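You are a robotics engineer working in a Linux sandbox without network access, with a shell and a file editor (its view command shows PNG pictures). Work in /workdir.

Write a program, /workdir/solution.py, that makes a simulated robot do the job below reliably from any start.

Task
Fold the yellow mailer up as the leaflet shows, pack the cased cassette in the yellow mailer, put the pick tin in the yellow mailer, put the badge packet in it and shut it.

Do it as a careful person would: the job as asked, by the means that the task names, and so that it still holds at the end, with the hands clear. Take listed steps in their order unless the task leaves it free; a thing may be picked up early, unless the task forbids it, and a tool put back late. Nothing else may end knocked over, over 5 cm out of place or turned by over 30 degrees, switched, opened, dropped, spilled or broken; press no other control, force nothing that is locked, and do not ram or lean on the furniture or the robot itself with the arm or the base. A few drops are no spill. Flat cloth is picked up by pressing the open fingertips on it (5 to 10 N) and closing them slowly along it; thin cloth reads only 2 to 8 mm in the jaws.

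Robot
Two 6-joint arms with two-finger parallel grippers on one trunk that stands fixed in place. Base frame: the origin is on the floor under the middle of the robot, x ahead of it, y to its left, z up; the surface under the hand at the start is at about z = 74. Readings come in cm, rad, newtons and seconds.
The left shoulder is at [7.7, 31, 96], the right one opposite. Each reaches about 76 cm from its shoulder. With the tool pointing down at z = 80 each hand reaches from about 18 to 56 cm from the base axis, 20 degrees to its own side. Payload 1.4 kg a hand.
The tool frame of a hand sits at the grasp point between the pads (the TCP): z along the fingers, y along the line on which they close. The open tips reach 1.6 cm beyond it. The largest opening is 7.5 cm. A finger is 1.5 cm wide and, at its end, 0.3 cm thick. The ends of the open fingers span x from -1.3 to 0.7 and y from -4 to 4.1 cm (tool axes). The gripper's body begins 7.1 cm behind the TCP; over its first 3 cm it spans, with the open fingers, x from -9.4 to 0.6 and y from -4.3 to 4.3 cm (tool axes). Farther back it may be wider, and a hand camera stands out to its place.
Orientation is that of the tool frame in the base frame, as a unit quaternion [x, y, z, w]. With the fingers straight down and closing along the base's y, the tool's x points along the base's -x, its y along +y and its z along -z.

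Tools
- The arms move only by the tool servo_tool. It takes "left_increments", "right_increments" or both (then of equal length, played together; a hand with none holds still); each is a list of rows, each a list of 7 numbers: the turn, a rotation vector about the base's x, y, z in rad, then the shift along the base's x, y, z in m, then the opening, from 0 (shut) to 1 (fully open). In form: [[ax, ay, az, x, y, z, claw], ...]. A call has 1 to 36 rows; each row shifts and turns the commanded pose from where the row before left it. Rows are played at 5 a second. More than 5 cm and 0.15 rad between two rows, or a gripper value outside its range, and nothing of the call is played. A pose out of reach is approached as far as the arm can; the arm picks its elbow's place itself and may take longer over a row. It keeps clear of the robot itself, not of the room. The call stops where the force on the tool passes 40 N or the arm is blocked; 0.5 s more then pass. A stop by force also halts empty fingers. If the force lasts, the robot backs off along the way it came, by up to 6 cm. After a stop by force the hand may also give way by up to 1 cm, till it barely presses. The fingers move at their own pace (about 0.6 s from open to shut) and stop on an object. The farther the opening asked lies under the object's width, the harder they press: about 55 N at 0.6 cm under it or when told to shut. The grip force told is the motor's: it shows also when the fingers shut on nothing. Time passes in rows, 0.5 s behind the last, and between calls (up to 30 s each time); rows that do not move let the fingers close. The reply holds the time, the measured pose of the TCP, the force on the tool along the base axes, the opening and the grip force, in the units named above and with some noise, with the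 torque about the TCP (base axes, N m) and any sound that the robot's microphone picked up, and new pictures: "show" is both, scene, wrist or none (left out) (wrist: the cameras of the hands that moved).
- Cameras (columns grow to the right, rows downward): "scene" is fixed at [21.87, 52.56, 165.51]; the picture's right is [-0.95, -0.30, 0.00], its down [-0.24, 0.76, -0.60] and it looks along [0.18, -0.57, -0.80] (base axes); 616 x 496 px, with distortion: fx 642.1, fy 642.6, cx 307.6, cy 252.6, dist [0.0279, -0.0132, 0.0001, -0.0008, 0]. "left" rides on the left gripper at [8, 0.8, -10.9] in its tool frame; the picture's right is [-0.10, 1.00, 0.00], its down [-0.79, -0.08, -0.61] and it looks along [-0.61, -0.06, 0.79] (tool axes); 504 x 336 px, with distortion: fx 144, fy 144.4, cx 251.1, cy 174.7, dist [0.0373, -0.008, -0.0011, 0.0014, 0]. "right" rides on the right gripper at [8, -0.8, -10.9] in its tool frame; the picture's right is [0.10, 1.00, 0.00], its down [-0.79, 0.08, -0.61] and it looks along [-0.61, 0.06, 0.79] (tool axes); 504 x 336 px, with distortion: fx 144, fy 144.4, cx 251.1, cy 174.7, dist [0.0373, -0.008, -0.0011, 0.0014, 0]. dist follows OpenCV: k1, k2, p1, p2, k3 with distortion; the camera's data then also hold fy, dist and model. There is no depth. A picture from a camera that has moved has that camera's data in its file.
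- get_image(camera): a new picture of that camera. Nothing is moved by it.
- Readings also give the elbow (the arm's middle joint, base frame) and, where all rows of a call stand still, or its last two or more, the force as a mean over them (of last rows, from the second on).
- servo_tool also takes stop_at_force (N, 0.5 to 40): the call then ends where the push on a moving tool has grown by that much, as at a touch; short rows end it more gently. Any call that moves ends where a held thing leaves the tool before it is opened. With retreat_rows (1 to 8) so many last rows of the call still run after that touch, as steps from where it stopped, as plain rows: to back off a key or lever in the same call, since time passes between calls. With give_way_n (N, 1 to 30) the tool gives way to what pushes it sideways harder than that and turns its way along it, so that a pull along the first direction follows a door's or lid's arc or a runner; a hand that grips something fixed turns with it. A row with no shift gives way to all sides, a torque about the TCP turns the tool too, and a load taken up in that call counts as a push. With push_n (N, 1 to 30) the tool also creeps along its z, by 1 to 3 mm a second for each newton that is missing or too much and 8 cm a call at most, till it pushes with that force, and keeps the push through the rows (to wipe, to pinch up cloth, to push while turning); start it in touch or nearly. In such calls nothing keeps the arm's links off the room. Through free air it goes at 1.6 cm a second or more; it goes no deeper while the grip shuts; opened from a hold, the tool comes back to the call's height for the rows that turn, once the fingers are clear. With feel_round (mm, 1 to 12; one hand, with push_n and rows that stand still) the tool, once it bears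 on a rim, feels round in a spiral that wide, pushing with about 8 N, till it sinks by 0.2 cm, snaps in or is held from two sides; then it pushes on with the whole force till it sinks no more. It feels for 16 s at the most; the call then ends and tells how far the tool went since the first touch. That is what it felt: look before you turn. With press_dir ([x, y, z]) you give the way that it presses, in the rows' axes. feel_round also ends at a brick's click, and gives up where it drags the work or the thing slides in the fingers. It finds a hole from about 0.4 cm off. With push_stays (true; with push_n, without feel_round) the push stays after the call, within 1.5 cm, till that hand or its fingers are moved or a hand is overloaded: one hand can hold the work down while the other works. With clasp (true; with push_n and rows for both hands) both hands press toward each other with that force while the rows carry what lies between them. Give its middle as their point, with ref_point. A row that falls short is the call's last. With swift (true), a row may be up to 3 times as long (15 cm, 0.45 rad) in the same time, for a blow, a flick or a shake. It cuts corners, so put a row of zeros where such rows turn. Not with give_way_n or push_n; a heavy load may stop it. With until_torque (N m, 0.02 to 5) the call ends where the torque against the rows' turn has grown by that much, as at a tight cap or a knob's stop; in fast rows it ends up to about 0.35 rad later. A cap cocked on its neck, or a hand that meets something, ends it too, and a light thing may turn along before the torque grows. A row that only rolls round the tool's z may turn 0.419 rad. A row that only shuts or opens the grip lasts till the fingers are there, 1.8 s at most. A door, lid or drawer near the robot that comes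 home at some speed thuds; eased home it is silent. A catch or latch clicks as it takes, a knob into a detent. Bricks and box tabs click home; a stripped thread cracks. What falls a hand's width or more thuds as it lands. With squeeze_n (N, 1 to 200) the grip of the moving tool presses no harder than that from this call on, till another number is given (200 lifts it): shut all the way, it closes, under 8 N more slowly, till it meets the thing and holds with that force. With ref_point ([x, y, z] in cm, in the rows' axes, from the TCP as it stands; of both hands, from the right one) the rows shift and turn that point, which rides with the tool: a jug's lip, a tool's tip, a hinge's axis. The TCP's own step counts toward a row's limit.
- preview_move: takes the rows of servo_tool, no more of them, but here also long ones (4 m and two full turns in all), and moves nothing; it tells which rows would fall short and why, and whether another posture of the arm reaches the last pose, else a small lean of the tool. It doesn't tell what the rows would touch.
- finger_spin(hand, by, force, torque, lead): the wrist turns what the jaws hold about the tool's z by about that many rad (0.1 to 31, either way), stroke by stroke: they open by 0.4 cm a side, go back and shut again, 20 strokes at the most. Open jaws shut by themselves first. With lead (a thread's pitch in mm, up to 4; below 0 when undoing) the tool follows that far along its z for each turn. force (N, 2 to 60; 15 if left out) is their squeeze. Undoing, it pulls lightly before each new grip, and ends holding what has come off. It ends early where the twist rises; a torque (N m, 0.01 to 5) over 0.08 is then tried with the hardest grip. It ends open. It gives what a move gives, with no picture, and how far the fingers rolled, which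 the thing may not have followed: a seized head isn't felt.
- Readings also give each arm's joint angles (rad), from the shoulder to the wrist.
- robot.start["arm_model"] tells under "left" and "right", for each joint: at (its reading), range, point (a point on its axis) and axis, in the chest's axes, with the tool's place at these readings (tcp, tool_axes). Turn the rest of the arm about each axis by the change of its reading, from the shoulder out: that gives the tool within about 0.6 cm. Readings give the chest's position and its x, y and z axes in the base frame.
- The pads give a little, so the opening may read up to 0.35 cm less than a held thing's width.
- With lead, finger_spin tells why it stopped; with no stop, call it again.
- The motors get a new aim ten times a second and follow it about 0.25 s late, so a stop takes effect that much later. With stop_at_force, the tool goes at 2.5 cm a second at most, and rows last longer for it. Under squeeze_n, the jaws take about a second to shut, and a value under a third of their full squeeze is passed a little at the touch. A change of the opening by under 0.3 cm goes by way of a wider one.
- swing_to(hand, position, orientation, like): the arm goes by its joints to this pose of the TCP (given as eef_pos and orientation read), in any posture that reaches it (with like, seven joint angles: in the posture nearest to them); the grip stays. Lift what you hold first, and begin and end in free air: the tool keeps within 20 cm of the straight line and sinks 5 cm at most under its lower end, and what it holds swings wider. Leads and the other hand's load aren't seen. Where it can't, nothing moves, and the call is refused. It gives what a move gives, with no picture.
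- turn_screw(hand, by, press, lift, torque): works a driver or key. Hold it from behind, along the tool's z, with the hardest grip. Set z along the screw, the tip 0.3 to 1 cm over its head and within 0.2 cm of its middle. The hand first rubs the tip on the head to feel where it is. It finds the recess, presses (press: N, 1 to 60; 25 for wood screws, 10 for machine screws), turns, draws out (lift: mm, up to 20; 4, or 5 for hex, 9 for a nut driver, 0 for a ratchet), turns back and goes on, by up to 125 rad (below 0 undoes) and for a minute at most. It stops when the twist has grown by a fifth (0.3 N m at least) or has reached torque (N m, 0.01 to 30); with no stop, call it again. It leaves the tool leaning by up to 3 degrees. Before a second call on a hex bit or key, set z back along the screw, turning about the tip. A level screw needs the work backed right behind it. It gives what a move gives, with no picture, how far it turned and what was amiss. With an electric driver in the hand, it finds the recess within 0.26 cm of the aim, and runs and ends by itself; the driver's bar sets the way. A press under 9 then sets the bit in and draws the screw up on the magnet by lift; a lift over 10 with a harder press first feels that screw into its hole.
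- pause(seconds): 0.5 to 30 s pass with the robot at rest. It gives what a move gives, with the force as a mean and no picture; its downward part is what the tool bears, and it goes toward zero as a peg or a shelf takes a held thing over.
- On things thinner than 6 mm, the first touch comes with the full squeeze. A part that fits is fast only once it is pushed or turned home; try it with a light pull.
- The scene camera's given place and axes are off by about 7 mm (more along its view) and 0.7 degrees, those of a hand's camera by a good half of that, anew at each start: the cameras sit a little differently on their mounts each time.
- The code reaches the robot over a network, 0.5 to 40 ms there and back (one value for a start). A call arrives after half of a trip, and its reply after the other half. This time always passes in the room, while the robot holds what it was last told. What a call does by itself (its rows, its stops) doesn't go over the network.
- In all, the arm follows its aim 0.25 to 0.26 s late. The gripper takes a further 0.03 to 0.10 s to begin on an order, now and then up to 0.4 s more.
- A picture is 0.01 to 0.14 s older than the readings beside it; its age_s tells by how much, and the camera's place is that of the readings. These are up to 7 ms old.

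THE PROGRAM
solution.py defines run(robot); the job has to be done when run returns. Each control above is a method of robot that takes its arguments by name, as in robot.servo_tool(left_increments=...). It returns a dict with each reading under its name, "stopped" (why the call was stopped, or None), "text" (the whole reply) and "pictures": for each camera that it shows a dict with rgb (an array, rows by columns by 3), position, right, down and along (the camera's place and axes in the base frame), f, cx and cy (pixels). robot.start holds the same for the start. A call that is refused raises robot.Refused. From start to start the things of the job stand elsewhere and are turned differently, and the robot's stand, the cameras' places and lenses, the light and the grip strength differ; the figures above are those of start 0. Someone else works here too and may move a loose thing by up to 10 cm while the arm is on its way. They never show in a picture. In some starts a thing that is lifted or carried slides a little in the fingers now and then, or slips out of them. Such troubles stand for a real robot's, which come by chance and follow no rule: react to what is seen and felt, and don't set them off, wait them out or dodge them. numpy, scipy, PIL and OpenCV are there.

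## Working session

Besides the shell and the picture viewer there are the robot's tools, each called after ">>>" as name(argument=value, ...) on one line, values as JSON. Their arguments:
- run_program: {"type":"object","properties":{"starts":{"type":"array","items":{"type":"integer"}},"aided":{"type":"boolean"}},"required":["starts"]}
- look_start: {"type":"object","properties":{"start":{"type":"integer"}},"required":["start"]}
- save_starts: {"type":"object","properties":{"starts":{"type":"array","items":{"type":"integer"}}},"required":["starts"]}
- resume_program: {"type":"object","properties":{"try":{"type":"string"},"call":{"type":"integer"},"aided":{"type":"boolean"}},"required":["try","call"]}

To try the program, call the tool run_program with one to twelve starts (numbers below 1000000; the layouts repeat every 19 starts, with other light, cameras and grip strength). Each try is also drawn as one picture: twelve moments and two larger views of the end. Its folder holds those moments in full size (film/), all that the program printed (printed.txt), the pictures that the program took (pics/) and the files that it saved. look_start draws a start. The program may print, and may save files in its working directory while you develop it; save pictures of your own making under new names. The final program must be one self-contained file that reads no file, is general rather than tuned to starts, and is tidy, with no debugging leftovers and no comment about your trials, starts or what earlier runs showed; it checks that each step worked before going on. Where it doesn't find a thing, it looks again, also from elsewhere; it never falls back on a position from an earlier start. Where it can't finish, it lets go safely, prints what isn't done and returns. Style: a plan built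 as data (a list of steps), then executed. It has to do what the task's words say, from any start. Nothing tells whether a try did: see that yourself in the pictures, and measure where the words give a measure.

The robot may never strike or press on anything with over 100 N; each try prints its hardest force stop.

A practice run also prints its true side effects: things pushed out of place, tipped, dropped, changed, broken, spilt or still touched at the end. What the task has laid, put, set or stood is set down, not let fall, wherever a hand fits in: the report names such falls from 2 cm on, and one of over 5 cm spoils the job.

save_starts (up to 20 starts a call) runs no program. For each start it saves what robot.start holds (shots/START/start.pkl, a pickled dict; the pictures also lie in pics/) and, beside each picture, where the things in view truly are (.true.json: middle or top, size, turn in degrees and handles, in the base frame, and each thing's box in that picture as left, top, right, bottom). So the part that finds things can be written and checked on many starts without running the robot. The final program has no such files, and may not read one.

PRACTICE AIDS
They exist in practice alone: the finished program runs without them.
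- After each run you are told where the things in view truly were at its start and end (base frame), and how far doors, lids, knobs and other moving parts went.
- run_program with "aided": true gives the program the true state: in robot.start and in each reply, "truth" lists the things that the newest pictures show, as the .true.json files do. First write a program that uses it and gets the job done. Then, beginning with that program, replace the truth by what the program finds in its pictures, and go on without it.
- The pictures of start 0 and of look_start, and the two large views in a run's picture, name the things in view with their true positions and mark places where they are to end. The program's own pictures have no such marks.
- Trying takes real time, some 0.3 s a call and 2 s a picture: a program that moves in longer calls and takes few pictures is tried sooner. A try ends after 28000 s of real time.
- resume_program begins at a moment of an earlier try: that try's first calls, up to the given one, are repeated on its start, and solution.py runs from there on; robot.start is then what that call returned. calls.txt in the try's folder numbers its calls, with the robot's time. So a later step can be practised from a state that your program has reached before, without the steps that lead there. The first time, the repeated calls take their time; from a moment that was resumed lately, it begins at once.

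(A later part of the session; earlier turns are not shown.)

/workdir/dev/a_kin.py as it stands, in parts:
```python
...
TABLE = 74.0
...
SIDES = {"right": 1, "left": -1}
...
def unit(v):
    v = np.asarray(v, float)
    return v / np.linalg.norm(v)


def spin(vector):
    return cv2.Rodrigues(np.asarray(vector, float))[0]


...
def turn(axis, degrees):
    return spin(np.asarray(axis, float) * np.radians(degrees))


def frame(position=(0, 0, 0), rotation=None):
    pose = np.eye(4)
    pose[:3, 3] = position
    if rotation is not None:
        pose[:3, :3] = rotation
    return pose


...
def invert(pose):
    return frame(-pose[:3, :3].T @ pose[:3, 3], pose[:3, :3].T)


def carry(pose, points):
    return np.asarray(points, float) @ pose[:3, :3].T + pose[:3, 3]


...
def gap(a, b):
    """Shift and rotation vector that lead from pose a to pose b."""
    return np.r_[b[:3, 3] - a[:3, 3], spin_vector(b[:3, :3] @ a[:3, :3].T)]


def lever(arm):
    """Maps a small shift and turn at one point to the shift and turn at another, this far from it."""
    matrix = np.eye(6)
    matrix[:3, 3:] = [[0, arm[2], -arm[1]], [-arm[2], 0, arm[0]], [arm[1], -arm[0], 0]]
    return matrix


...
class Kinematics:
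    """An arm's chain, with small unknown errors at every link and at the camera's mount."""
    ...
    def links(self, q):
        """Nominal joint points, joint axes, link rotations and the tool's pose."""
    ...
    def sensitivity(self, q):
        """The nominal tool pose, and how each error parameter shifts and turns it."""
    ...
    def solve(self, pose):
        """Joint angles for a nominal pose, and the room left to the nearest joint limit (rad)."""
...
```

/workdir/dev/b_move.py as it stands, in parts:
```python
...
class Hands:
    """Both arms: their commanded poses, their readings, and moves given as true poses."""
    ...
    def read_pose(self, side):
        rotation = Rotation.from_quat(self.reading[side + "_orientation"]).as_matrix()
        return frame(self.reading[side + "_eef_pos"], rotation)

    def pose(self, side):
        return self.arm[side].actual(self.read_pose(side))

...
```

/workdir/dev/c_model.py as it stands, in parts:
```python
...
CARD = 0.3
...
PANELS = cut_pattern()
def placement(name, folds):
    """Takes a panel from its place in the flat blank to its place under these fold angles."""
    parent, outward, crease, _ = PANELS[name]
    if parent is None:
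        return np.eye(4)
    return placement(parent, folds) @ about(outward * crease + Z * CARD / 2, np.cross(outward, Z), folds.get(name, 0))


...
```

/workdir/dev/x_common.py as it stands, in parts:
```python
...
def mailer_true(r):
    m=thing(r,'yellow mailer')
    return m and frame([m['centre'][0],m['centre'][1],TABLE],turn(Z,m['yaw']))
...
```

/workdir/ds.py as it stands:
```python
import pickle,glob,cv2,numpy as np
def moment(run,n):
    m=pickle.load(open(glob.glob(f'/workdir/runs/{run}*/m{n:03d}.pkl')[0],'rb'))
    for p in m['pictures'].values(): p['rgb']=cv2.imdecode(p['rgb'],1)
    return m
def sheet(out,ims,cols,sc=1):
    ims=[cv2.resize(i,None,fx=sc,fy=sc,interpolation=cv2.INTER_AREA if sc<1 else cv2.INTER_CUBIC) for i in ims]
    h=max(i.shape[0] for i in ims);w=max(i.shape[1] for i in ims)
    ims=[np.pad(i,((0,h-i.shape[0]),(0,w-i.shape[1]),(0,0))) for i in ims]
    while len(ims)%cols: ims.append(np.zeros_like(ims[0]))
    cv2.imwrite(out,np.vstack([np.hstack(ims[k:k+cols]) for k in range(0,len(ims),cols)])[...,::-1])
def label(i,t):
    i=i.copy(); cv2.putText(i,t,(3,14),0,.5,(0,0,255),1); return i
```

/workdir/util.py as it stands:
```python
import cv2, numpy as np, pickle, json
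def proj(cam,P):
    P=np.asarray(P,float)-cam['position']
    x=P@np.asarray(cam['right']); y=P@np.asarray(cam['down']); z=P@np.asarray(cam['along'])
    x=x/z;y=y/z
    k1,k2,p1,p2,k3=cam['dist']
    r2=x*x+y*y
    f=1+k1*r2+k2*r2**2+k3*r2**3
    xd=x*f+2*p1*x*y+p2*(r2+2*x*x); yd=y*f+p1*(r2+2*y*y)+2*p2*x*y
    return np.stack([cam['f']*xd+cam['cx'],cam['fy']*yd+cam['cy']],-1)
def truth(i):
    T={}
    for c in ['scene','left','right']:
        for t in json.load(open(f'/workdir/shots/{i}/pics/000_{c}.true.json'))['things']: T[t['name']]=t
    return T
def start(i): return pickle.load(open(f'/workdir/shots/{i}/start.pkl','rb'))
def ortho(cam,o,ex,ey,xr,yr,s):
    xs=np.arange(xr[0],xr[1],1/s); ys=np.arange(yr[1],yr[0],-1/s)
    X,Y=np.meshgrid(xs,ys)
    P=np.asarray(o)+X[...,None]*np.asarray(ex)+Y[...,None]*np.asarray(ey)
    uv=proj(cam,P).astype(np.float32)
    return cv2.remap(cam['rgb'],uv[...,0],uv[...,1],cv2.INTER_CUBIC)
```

View /workdir/v/a.png

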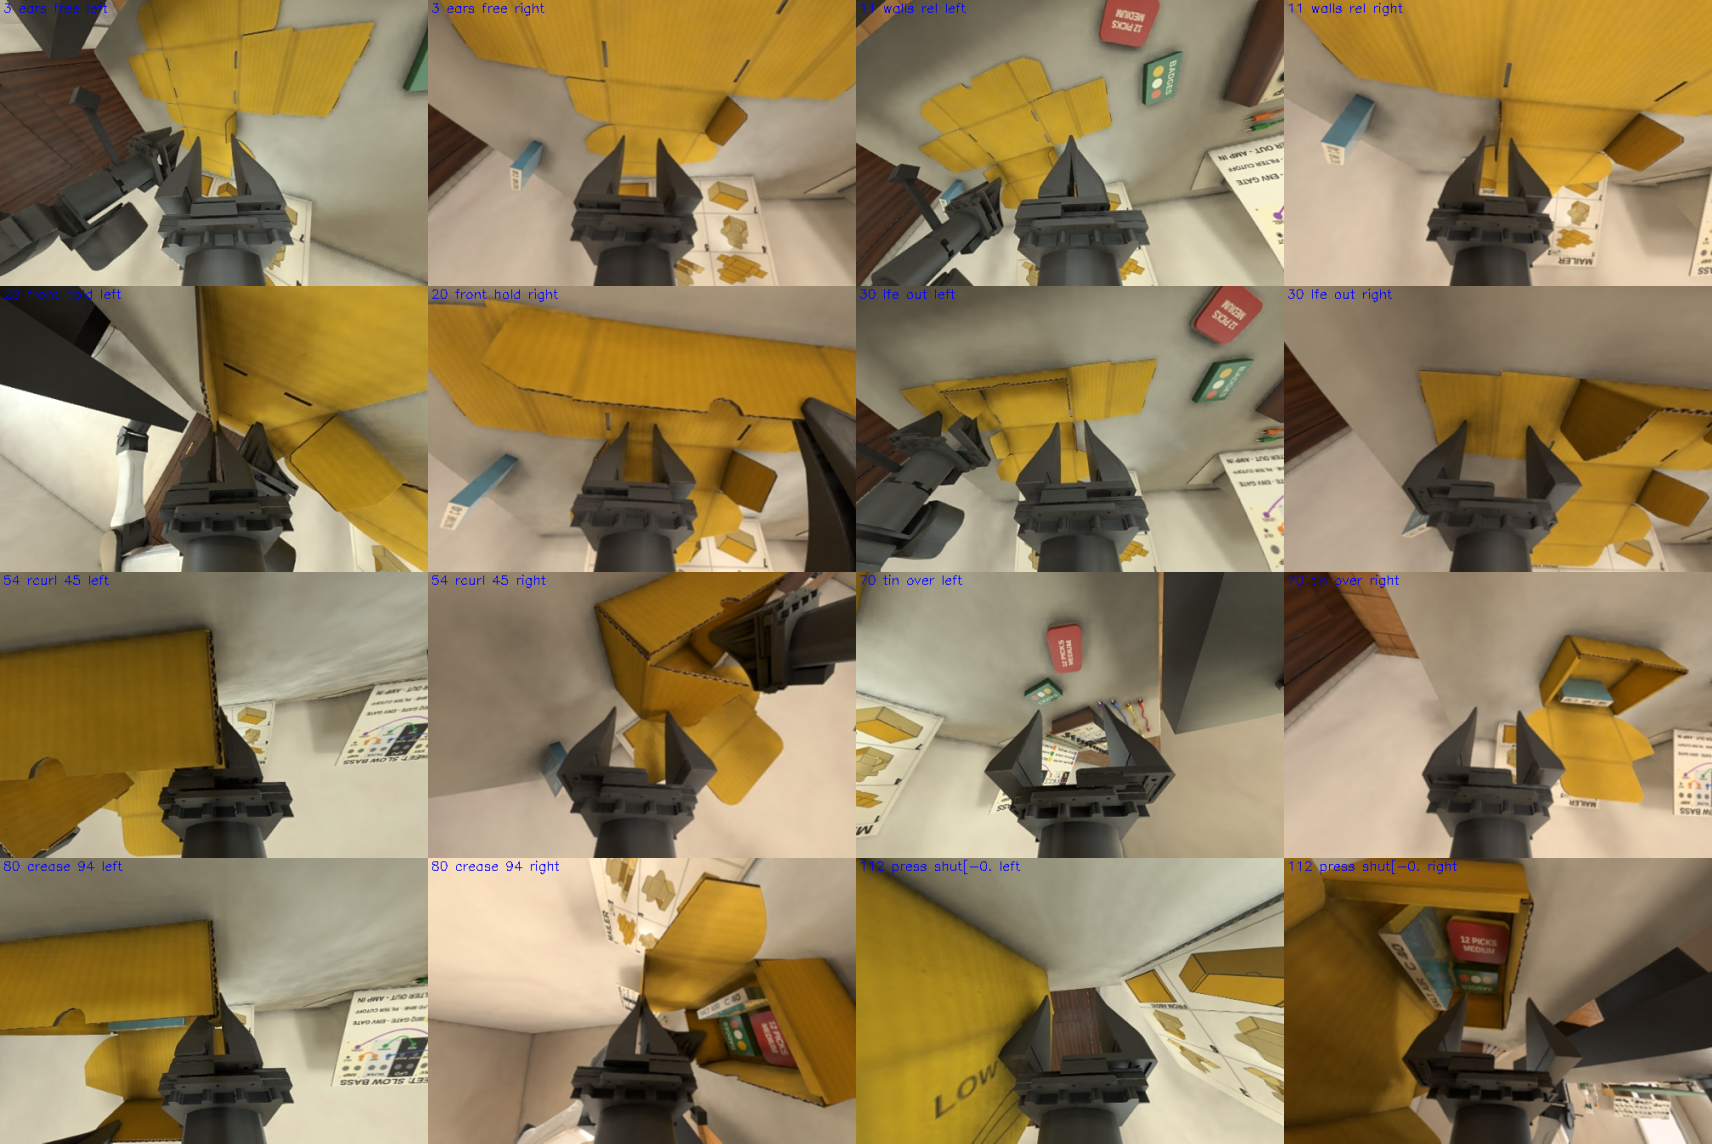

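```bash
cd /workdir && cat > dev/d_sight.py <<'P'


# ---------------------------------------------------------------- pictures

def beads(*rods):
    """Rows of (x, y, z, radius) strung along rods, each given by its two end balls."""
    return np.vstack([np.linspace(a, b, 2 + int(np.linalg.norm(np.subtract(a, b)[:3]) / min(a[3], b[3])))
                      for a, b in rods])


def robot_balls(hands):
    """Balls that cover the robot, to tell which parts of a picture it hides."""
    balls = [beads(*[((x, -40, 83.2, 4.8), (x, 40, 83.2, 4.8)) for x in (12.7, 6, -1)])]
    for side, arm in hands.arm.items():
        joints = arm.links(arm.solve(hands.read_pose(side))[0])[0]
        balls.append(beads(*[([*a, 6.5], [*b, 6.0]) for a, b in zip(joints[:3], joints[1:4])]))
        rods = [((-4.4, 0, -11, 4.0), (-4.4, 0, -25, 4.6)), ((0, 0, -11, 1.2), (5.5, 0, -11, 1.2))]
        rods += [((x, -3.8, -8.3, 2.5), (x, 3.8, -8.3, 2.5)) for x in (-1, -4.4, -7.8)]
        for sign in (-1, 1):
            inner = sign * hands.width(side) / 2
            rods += [((0, inner + sign * 0.15, 1.1, 0.85), (x, inner + sign * 1.2, -6.2, 1.8)) for x in (-0.5, -3.5, -6.5)]
        hand = beads(*rods)
        balls.append(np.c_[carry(hands.pose(side), hand[:, :3]), hand[:, 3]])
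    return np.vstack(balls)


class View:
    """A picture with its camera, and how the errors of arms and mounts displace that camera."""

    COARSE = 4

    def __init__(self, picture, slope, errors, balls):
        self.rgb = cv2.GaussianBlur(picture["rgb"].astype(np.float32), (0, 0), 0.6)
        self.given = frame(picture["position"], np.c_[picture["right"], picture["down"], picture["along"]])
        self.lens = np.array([[picture["f"], 0, picture["cx"]], [0, picture["fy"], picture["cy"]], [0, 0, 1]])
        self.dist = np.array(picture["dist"], float)
        self.slope = slope
        self.displace(slope @ errors)
        green, blue = self.rgb[..., 1], self.rgb[..., 2]
        yellow = (np.minimum(green, self.rgb[..., 0]) - blue) / (green + 12)
        self.layers = np.dstack([yellow, np.log(green + 12), self.clear_range(balls)])

    def displace(self, six):
        self.pose = frame(self.given[:3, 3] + six[:3], spin(six[3:]) @ self.given[:3, :3])
        self.eye = self.pose[:3, 3]

    def rays(self, pixels):
        flat = cv2.undistortPoints(np.asarray(pixels, float).reshape(-1, 1, 2), self.lens, self.dist)[:, 0]
        rays = np.c_[flat, np.ones(len(flat))] @ self.pose[:3, :3].T
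        return rays / np.linalg.norm(rays, axis=1, keepdims=True)

    def pixels(self, points):
        """Where points show in the picture; far outside it if they are not in front of the lens."""
        local = carry(invert(self.pose), points)
        depth = np.maximum(local[..., 2], 1e-3)
        x, y = local[..., 0] / depth, local[..., 1] / depth
        k1, k2, p1, p2, _ = self.dist
        r2 = x * x + y * y
        radial = 1 + k1 * r2 + k2 * r2 * r2
        flat = np.stack([x * radial + 2 * p1 * x * y + p2 * (r2 + 2 * x * x),
                         y * radial + 2 * p2 * x * y + p1 * (r2 + 2 * y * y)], -1)
        limit = 1.1 * np.sum((self.lens[:2, 2] / self.lens[0, 0]) ** 2)
        return np.where((r2 < limit)[..., None], flat * np.diag(self.lens)[:2] + self.lens[:2, 2], -1e4)

    def clear_range(self, balls):
        """For each pixel, how far the camera sees before the robot is in the way."""
        height, width = self.rgb.shape[:2]
        grid = (np.mgrid[:height // self.COARSE, :width // self.COARSE] + 0.5) * self.COARSE - 0.5
        rays = self.rays(np.dstack(grid[::-1])).astype(np.float32)
        centres = (balls[:, :3] - self.eye).astype(np.float32)
        along = rays @ centres.T
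        inside = along ** 2 - (centres ** 2).sum(1) + balls[:, 3] ** 2
        reach = np.where((inside > 0) & (along > 3), along - balls[:, 3] / 2, 500).min(1).reshape(grid.shape[1:])
        return cv2.resize(reach.astype(np.float32), (width, height), interpolation=cv2.INTER_NEAREST)

    def sample(self, pixels, layers=None):
        pixels = pixels.astype(np.float32)
        return cv2.remap(self.layers if layers is None else layers, pixels[..., 0], pixels[..., 1], cv2.INTER_LINEAR)


# ---------------------------------------------------------------- finding the mailer

class Outline:
    """Points along the edges of all panels, and a map that tells which panel lies where in the blank."""

    SCALE, MARGIN = 10, 36
    NAMES = list(PANELS)

    def __init__(self):
        self.map = np.full([2 * self.SCALE * self.MARGIN] * 2, 255, np.uint8)
        owner, points, tangents = [], [], []
        for index, (_, _, _, corners) in enumerate(PANELS.values()):
            corners = np.array(corners, float)
            cv2.fillPoly(self.map, [np.round((corners + self.MARGIN) * self.SCALE).astype(np.int32)], index)
            for a, b in zip(corners, np.roll(corners, -1, 0)):
                count = int(np.linalg.norm(b - a) / 0.8)
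                for share in (np.arange(count) + 0.5) / max(count, 1):
                    owner.append(index)
                    points.append([*(a + share * (b - a)), CARD / 2])
                    tangents.append([*unit(b - a), 0])
        self.owner, self.points, self.tangents = np.array(owner), np.array(points), np.array(tangents)
        self.hangs_on = np.eye(len(PANELS), dtype=bool)
        for index, (parent, *_) in enumerate(PANELS.values()):
            if parent:
                self.hangs_on[index] |= self.hangs_on[self.NAMES.index(parent)]

    def panel_at(self, xy):
        cells = np.clip(np.round((xy + self.MARGIN) * self.SCALE), 0, len(self.map) - 1).astype(int)
        return self.map[cells[..., 1], cells[..., 0]]

    def first_hit(self, poses, eye, targets):
        """The first panel on the way from the eye through each target, and how far past the target it is."""
        rotations = poses[:, :3, :3]
        origins = np.einsum("kji,kj->ki", rotations, eye - poses[:, :3, 3])[:, None]
        rays = (targets - eye) @ rotations
        share = (CARD / 2 - origins[..., 2]) / (rays[..., 2] + 1e-9)
        hit = self.panel_at(origins[..., :2] + share[..., None] * rays[..., :2]) == np.arange(len(poses))[:, None]
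        share = np.where(hit & (share > 0), share, np.inf)
        return share.argmin(0), (share.min(0) - 1) * np.linalg.norm(targets - eye, axis=1)

    def edges(self, poses, eye, among=None):
        """Visible edge points: their panel, place, the way across the edge, and whether no card is behind."""
        chosen = slice(None) if among is None else among[self.owner]
        owner = self.owner[chosen]
        rotations = poses[owner, :3, :3]
        points = np.einsum("nij,nj->ni", rotations, self.points[chosen]) + poses[owner, :3, 3]
        tangents = np.einsum("nij,nj->ni", rotations, self.tangents[chosen])
        normals = rotations[:, :, 2]
        across = np.cross(tangents, points - eye)
        broadside = np.linalg.norm(across, axis=1) / np.linalg.norm(points - eye, axis=1)
        across /= np.linalg.norm(across, axis=1, keepdims=True)
        across *= np.sign((across * np.cross(tangents, normals)).sum(1))[:, None]
        inner = points - 0.1 * across
        points = points + CARD / 2 * normals * np.clip(4 * (across * normals).sum(1), -1, 1)[:, None]
        behind, beyond = self.first_hit(poses, eye, points + 0.3 * across)
        level = (abs((poses[behind, :3, 2] * normals).sum(1)) > 0.95) & (abs(beyond) < 1.5)
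        seen = (self.first_hit(poses, eye, inner)[1] > -0.5) & (beyond > -0.7) & ~level & (broadside > 0.3)
        return owner[seen], points[seen], across[seen], np.isinf(beyond[seen])


def edge_profiles(view, points, across, free, reach):
    """Searches across each edge point: offsets in cm, edge strength at each, and the pixels to a cm."""
    centre = view.pixels(points)
    step = (view.pixels(points + 0.02 * across) - centre) / 0.02
    scale = np.linalg.norm(step, axis=1, keepdims=True) + 1e-6
    span = np.clip(scale * reach, 2.0, 45.0)
    offsets = np.linspace(-1, 1, 25) * span
    half = np.maximum(1.3, span / 12)
    before, after = (view.sample(centre[:, None] + (offsets + shift)[..., None] * (step / scale)[:, None])
                     for shift in (-half, half))
    rim = (before[..., 0] - after[..., 0] - 0.08) / 0.25 * (before[..., 0] > 0.45)
    fold = (abs(before[..., 1] - after[..., 1]) - 0.04) / 0.2 * (np.minimum(before, after)[..., 0] > 0.4)
    shown = np.minimum(before, after)[..., 2] > np.linalg.norm(points - view.eye, axis=1)[:, None]
    shown &= shown[:, 12:13]
    return offsets / scale, np.maximum(np.where(free[:, None], rim, fold), 0) * shown, scale[:, 0], shown[:, 12]


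class Mailer:
    """What is known of the mailer, and of the errors of arms and cameras, from all pictures so far."""

    PER_ARM = len(Kinematics.SPREAD)
    WOBBLE = np.r_[[0.09] * 3, np.radians([0.16] * 3)]

    def __init__(self, hands):
        self.hands = hands
        self.outline = Outline()
        self.pose = np.eye(4)
        self.folds = dict.fromkeys(PANELS, 0.0)
        spread = np.r_[Kinematics.SPREAD, Kinematics.SPREAD, [0.6] * 3, np.radians([0.5] * 3)]
        self.errors, self.certainty = np.zeros(len(spread)), np.diag(spread ** -2.0)

    def columns(self, side):
        first = list(SIDES).index(side) * self.PER_ARM
        return slice(first, first + self.PER_ARM)

    def view(self, camera, picture):
        slope = np.zeros((6, len(self.errors)))
        if camera in SIDES:
            arm = self.hands.arm[camera]
            tool, part = arm.sensitivity(arm.solve(self.hands.read_pose(camera))[0])
            part = lever(picture["position"] - tool[:3, 3]) @ part
            part[:, -6:] = np.kron(np.eye(2), tool[:3, :3])
            slope[:, self.columns(camera)] = part
        else:
            slope[:, -6:] = np.eye(6)
        return View(picture, slope, self.errors, robot_balls(self.hands))

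    def panel_poses(self, **changed):
        return np.array([self.pose @ placement(name, {**self.folds, **changed}) for name in PANELS])

    def search(self, views):
        """Finds the flat blank without any prior, by matching its shape to the yellow seen on the table."""
        cell, half = 1.0, 36
        xs, ys = np.arange(-25, 100, cell), np.arange(-75, 75, cell)
        ground = np.dstack([*np.meshgrid(xs, ys), np.full((len(ys), len(xs)), TABLE)])
        votes = 0
        for view in views:
            seen = view.sample(view.pixels(ground))
            shown = seen[..., 2] > np.linalg.norm(ground - view.eye, axis=2)
            votes = votes + np.clip((seen[..., 0] - 0.55) * 10, -1, 1) * shown
        patch = np.dstack(np.meshgrid(*[np.arange(-half, half, cell)] * 2))
        best = -np.inf
        for yaw in range(-180, 180, 3):
            shape = self.outline.panel_at(patch @ turn(Z, yaw)[:2, :2]) < 255
            match = cv2.matchTemplate(np.clip(votes, -1, 1).astype(np.float32), shape.astype(np.float32), cv2.TM_CCORR)
            _, score, _, (column, row) = cv2.minMaxLoc(match)
            if score > best:
                best, self.pose = score, frame((xs[column] + half, ys[row] + half, TABLE), turn(Z, yaw))
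        return best * cell ** 2 / (np.sum(self.outline.map < 255) / Outline.SCALE ** 2)

    def support(self, views, name=None, **changed):
        """How many of the visible edge points of a panel and those on it lie on an edge, and how many there are."""
        among = self.outline.hangs_on[:, Outline.NAMES.index(name or "base")]
        poses, found, count = self.panel_poses(**changed), 0.0, 0
        for view in views:
            _, points, across, free = self.outline.edges(poses, view.eye, among)
            if len(points):
                offsets, strength, _, shown = edge_profiles(view, points, across, free, 0.3)
                found += (np.minimum(strength, 1) * (1 - 0.3 * np.linspace(-1, 1, 25) ** 2)).max(1).sum()
                count += shown.sum()
        return found, count

    def scan(self, views, name, low, high):
        """Sets a fold to the angle in this range that the pictures bear out best."""
        angles = np.arange(low, high + 1, 4.0)
        found, count = np.array([self.support(views, name, **{name: angle}) for angle in angles]).T
        self.folds[name] = angles[np.argmax(found - 0.45 * count - abs(angles - self.folds[name]) / 30)]

    def fit(self, views, reaches, doubt, loose=(), learn=False):
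        """Moves pose and folds onto the edges seen; doubt is the pose's spread, loose that of some folds."""
        folds, known = len(PANELS), len(self.errors)
        first = 6 + folds
        spread = np.r_[doubt[:3], np.radians(doubt[3:]), np.radians([dict(loose).get(name, 1.5) for name in PANELS]),
                       np.ones(known), np.tile(self.WOBBLE, len(views))]
        prior = np.diag(spread ** -2.0)
        prior[first:first + known, first:first + known] = self.certainty
        start, start_folds, change = self.pose, np.array(list(self.folds.values())), np.zeros(len(spread))
        for reach in reaches:
            normal, pull, poses = prior.copy(), -prior @ change, self.panel_poses()
            for index, view in enumerate(views):
                own = slice(first + known + 6 * index, first + known + 6 * index + 6)
                view.displace(view.slope @ (self.errors + change[first:first + known]) + change[own])
                rows, offsets, weights = self.measure(view, poses, reach)
                mapping = np.zeros((first + 6, len(spread)))
                mapping[:first, :first] = np.eye(first)
                mapping[first:, first:first + known], mapping[first:, own] = view.slope, np.eye(6)
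                normal += mapping.T @ (rows.T * weights @ rows) @ mapping
                pull += mapping.T @ (rows.T * weights @ offsets)
            change += np.linalg.solve(normal, pull)
            self.pose = frame(start[:3, 3] + change[:3], spin(change[3:6]) @ start[:3, :3])
            self.folds = dict(zip(PANELS, start_folds + np.degrees(change[6:first])))
        covariance = np.linalg.inv(normal)
        self.spread = np.sqrt(np.diag(covariance)[:first])
        if learn:
            self.errors = self.errors + change[first:first + known]
            self.certainty = np.linalg.inv(covariance[first:first + known, first:first + known])
            for side in SIDES:
                self.hands.arm[side].error = self.errors[self.columns(side)]

    def measure(self, view, poses, reach):
        """Offsets of the edges in a picture, their weights, and how pose, folds and camera would move them."""
        owner, points, across, free = self.outline.edges(poses, view.eye)
        offsets, strength, scale, _ = edge_profiles(view, points, across, free, reach)
        peak = np.minimum(strength, 1.5) * (1 - 0.6 * np.linspace(-1, 1, 25) ** 2)
        near = abs(np.arange(25) - peak.argmax(1)[:, None]) <= 1 + 12 / np.clip(scale * reach, 2, 45)[:, None]
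        offset = (offsets * near * strength ** 3).sum(1) / ((near * strength ** 3).sum(1) + 1e-9)
        noise = (0.6 / scale) ** 2 + np.where(free, 0.12, 0.3) ** 2 + (0.25 * reach) ** 2
        weights = np.minimum(peak.max(1), 1) / noise / (1 + offset ** 2 / (0.1 * reach ** 2 + (0.8 / scale) ** 2))
        moment = np.cross(points, across)
        hinges = np.zeros((len(points), len(PANELS)))
        for index, (parent, outward, crease, _) in enumerate(PANELS.values()):
            if parent:
                axis, pivot = poses[index, :3, :3] @ np.cross(outward, Z), carry(poses[index], outward * crease)
                hinges[:, index] = (moment - np.cross(pivot, across)) @ axis * self.outline.hangs_on[owner, index]
        rows = np.c_[across, moment - np.cross(self.pose[:3, 3], across), hinges,
                     -across, np.cross(view.eye, across) - moment]
        return rows, offset, weights
P
python3 - <<'P'
exec(open('/workdir/dev/a_kin.py').read()); exec(open('/workdir/dev/c_model.py').read())
for n,(p,o,c,out) in PANELS.items():
    a=np.array(out,float); print(n,round(0.5*np.sum(a[:,0]*np.roll(a[:,1],-1)-a[:,1]*np.roll(a[:,0],-1)),1),end='; ')
P
cat > vt.py <<'P'
# offline harness for the tracker
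import pickle,time,json
from ds import *
for f in ('a_kin','b_move','c_model','d_sight'): exec(open(f'/workdir/dev/{f}.py').read())
exec(open('/workdir/dev/x_cal.py').read())
np.set_printoptions(precision=2,suppress=True,linewidth=200)
def rig(i):
    class R: start=pickle.load(open(f'/workdir/shots/{i}/start.pkl','rb'))
    H=Hands(R); return H,Mailer(H)
def draw(m,v,mask=True):
    im=np.clip(v.rgb,0,255).astype(np.uint8).copy()
    if mask: im[v.layers[...,2]<400]=(im[v.layers[...,2]<400]*0.7+np.array([60,0,60])).astype(np.uint8)
    o,p,a,free=m.outline.edges(m.panel_poses(),v.eye); sh=edge_profiles(v,p,a,free,0.3)[3]
    for q,f in zip(v.pixels(p)[sh],free[sh]): cv2.circle(im,(int(q[0]*8),int(q[1]*8)),8,(0,0,255) if f else (255,0,0),-1,cv2.LINE_AA,3)
    return im
def true_pose(tr):
    t=tr['yellow mailer']; return frame([*t['centre'][:2],TABLE],turn(Z,t['yaw']))
P
cat > t1.py <<'P'
exec(open('vt.py').read())
from util import truth
ims=[]
for i in range(19):
    H,m=rig(i); t0=time.time(); V=[m.view(c,p) for c,p in H.reading['pictures'].items()]; t1=time.time()
    s=m.search(V); T=true_pose(truth(i)); e0=gap(T,m.pose); t2=time.time()
    m.fit(V,(4,3,2.5,2,1.5,1,.7,.5,.4,.3),(3,3,.03,.1,.1,6),dict.fromkeys(PANELS,.2),learn=True); e=gap(T,m.pose)
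    print(i,round(s,2),e0[:2],np.degrees(e0[5]).round(1),e[:2],np.degrees(e[5]).round(1),[tuple(int(x) for x in m.support([v])) for v in V],np.round([t1-t0,t2-t1,time.time()-t2],1))
    if i in(0,9,12): ims+=[draw(m,v) for v in V]
sheet('v/a.png',ims,3,0.9)
P
python3 t1.py
```

```text
base 220.0; front wall 128.8; back wall 131.4; lid 191.7; tuck 104.1; right front ear 33.8; right back ear 33.8; right outer wall 87.7; right wall top 7.8; right inner wall 77.1; right lid wing 49.7; left front ear 33.8; left back ear 33.8; left outer wall 87.7; left wall top 7.8; left inner wall 77.1; left lid wing 49.7; 0 0.82 [ 0.2 -0.3] 0.0 [1.23 0.03] 0.2 [(170, 198), (137, 177), (140, 151)] [6.3 0.6 0.2]
1 0.78 [ 1.3 -1.6] 0.0 [ 0.88 -0.48] 0.3 [(144, 175), (120, 150), (129, 161)] [2.4 0.6 0.3]
2 0.74 [-1.2  1. ] 1.0 [0.59 0.44] -0.4 [(175, 209), (126, 160), (144, 167)] [0.4 0.6 0.3]
3 0.79 [-1.  -0.9] -1.0 [ 0.3  -0.33] -0.1 [(137, 144), (125, 154), (117, 149)] [5.3 0.7 0.4]
4 0.8 [ 1.5 -0.1] -2.0 [ 0.8  -0.03] -0.6 [(178, 187), (155, 177), (152, 167)] [0.5 0.7 0.2]
5 0.68 [ 0.9 -0.4] 0.0 [ 0.39 -0.29] -0.3 [(180, 196), (163, 173), (155, 169)] [5.3 0.5 0.2]
6 0.73 [ 1.4 -0.1] -2.0 [0.78 0.12] -1.0 [(151, 159), (145, 166), (166, 180)] [0.7 0.6 0.2]
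7 0.69 [0.6 1.5] -2.0 [ 0.95 -0.62] -0.8 [(202, 210), (143, 156), (143, 163)] [5.3 0.5 0.2]
8 0.86 [ 1.7 -1. ] 0.0 [-0.03 -0.01] -0.6 [(139, 161), (114, 145), (137, 164)] [0.2 0.6 0.2]
9 0.62 [-0.5  0.7] 4.0 [0.36 0.56] 0.9 [(146, 165), (157, 179), (151, 164)] [3.5 0.7 0.4]
10 0.68 [-0.3 -0.9] -1.0 [ 0.13 -0.44] -0.5 [(139, 143), (122, 144), (149, 155)] [3.2 0.6 0.4]
11 0.59 [-0.1 -0.4] -1.0 [1.11 0.38] 0.3 [(156, 162), (166, 172), (162, 173)] [4.9 0.7 0.4]
12 0.76 [-0.1  0.6] 2.0 [ 0.47 -0.78] -0.4 [(122, 131), (163, 178), (143, 179)] [3.9 0.8 0.3]
13 0.78 [-1.2  0.6] -1.0 [0.59 0.26] -0.7 [(59, 63), (130, 139), (120, 131)] [2.7 0.7 0.3]
14 0.78 [-0.2 -1.3] 1.0 [0.45 0.05] -0.3 [(196, 209), (131, 157), (17, 143)] [1.7 0.7 0.2]
15 0.79 [ 0.6 -0.3] -2.0 [ 0.62 -0.63] -0.3 [(135, 141), (161, 166), (137, 145)] [0.3 0.7 0.4]
16 0.71 [ 0.8 -1.7] 1.0 [-0.03 -1.42] 0.3 [(176, 181), (123, 141), (115, 136)] [1.8 0.7 0.3]
17 0.68 [-1.9  0.2] -1.0 [-0.14  0.54] -0.3 [(107, 119), (137, 140), (112, 131)] [0.3 0.8 0.3]
18 0.74 [-1.7 -0.1] -2.0 [0.56 0.17] 0.1 [(135, 148), (122, 137), (108, 114)] [1.  0.7 0.3]
```

View /workdir/v/a.png

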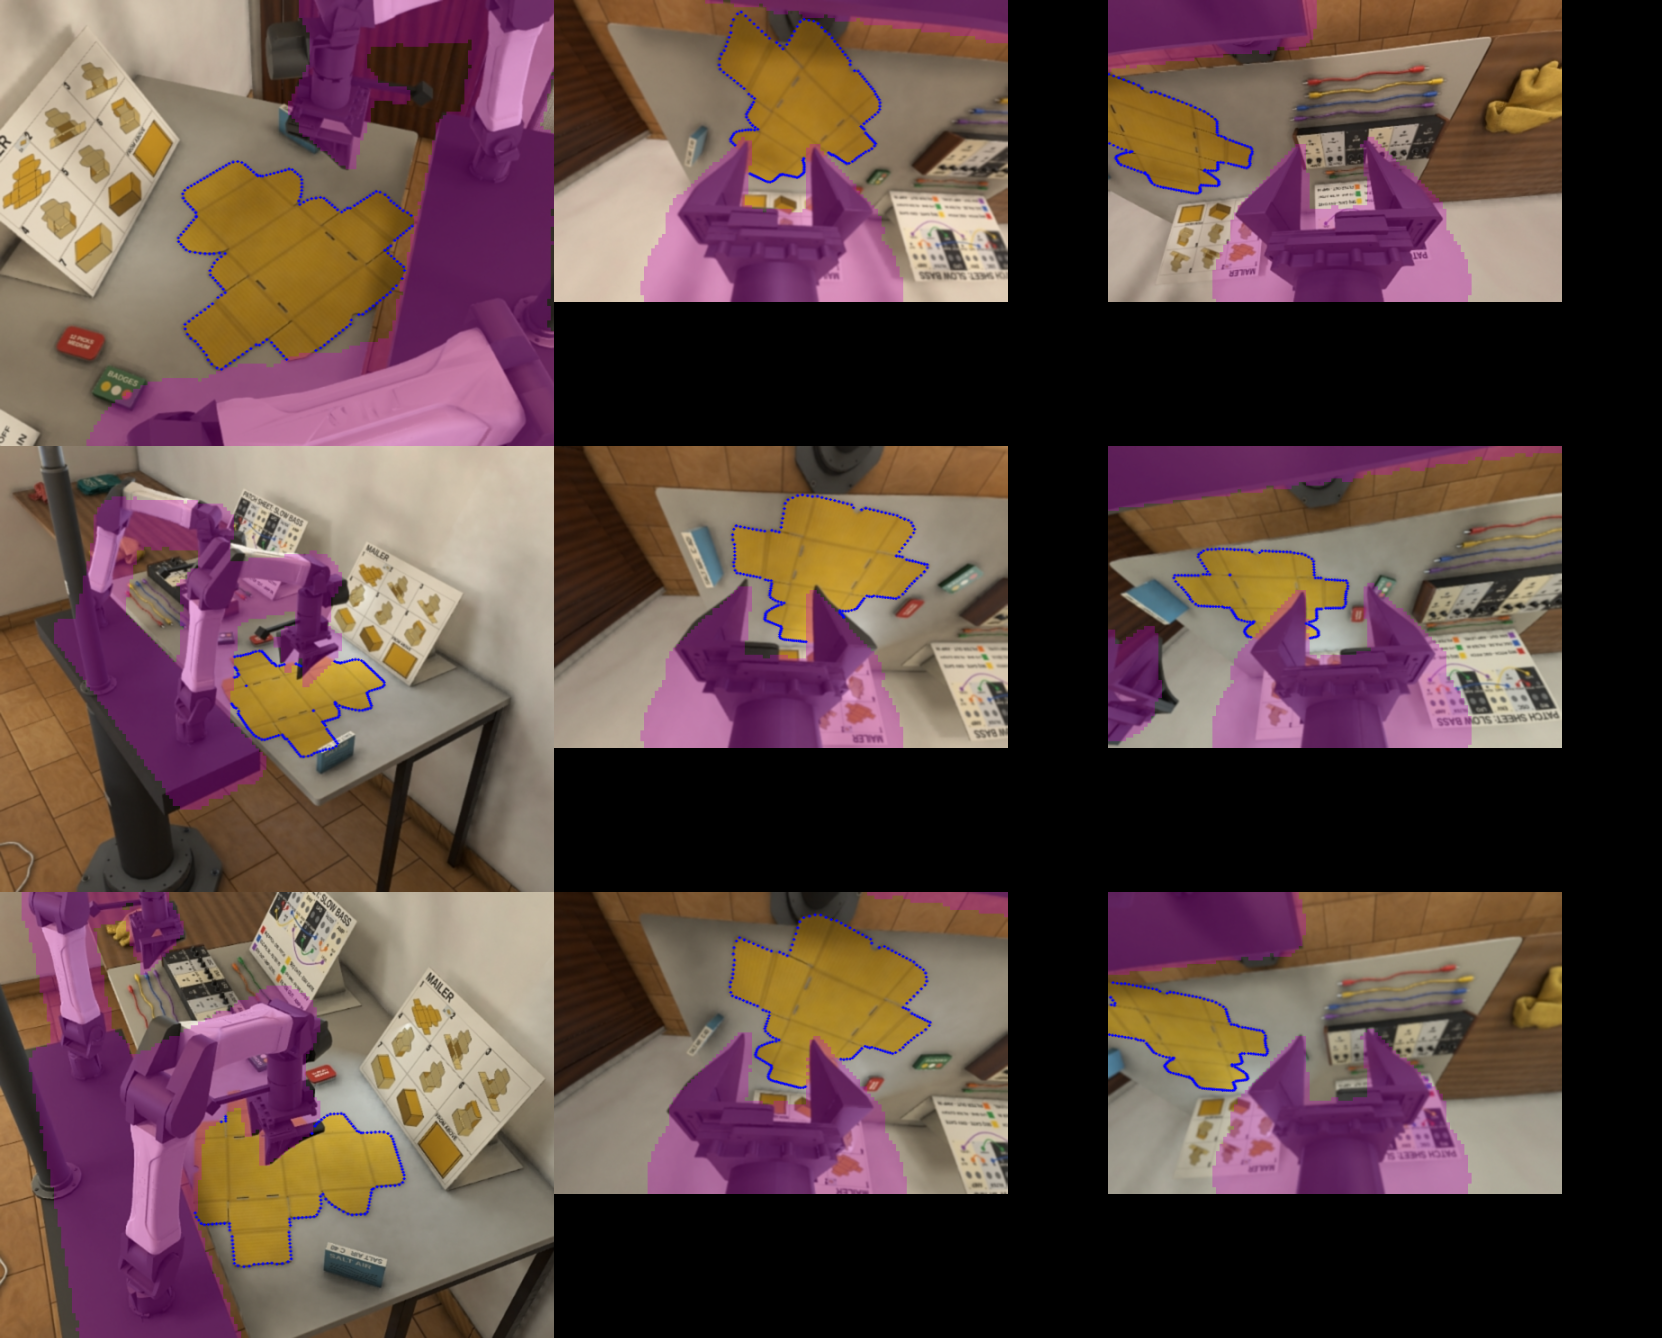

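```bash
cd /workdir; ls; ls dev; wc -l dev/*.py; cat mk.sh
```

```text
__pycache__
cal.pkl
cal0.py
cal1.py
cal2.pkl
cal2.py
cal3.py
cal4.py
dev
dry.py
ds.py
fit0.py
kp.py
last.sh
mk.sh
mont.py
off.py
pics
runs
shots
solution.py
start0
t1.py
t2.py
t3.py
t4.py
t5.py
t6.py
t7.py
tmpl.py
util.py
v
vt.py
a_kin.py
b_move.py
c_model.py
d_sight.py
x0.py
x1.py
x10.py
x11.py
x12.py
x13.py
x14.py
x15.py
x16.py
x17.py
x17_ok.py
x2.py
x3.py
x4.py
x5.py
x6.py
x7.py
x8.py
x9.py
x_cal.py
x_common.py
x_state.py
   165 dev/a_kin.py
    72 dev/b_move.py
    51 dev/c_model.py
   277 dev/d_sight.py
    30 dev/x0.py
    21 dev/x1.py
    47 dev/x10.py
    74 dev/x11.py
    25 dev/x12.py
   109 dev/x13.py
   107 dev/x14.py
   112 dev/x15.py
   204 dev/x16.py
   210 dev/x17.py
   213 dev/x17_ok.py
    22 dev/x2.py
    21 dev/x3.py
    23 dev/x4.py
    47 dev/x5.py
    38 dev/x6.py
    26 dev/x7.py
    20 dev/x8.py
    40 dev/x9.py
     1 dev/x_cal.py
   111 dev/x_common.py
     1 dev/x_state.py
  2067 total
#!/bin/bash
# mk.sh FILE [RUN STEP]: builds solution.py; with RUN and STEP it goes on after that step
cd /workdir
python3 - "$@" > dev/x_state.py <<'P'
import sys,pickle,glob
if len(sys.argv)>2:
    f=glob.glob(f'runs/{sys.argv[2]}*/log.pkl')[0]; s=pickle.load(open(f,'rb'))[sys.argv[3]]; print('STATE=',repr(s)); print(f.split('/')[1],'call',s['call'],file=sys.stderr)
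else: print('STATE=None')
P
cat dev/a_kin.py dev/b_move.py dev/c_model.py dev/x_state.py dev/x_common.py dev/x_cal.py $1 > solution.py; python3 -m py_compile solution.py
```

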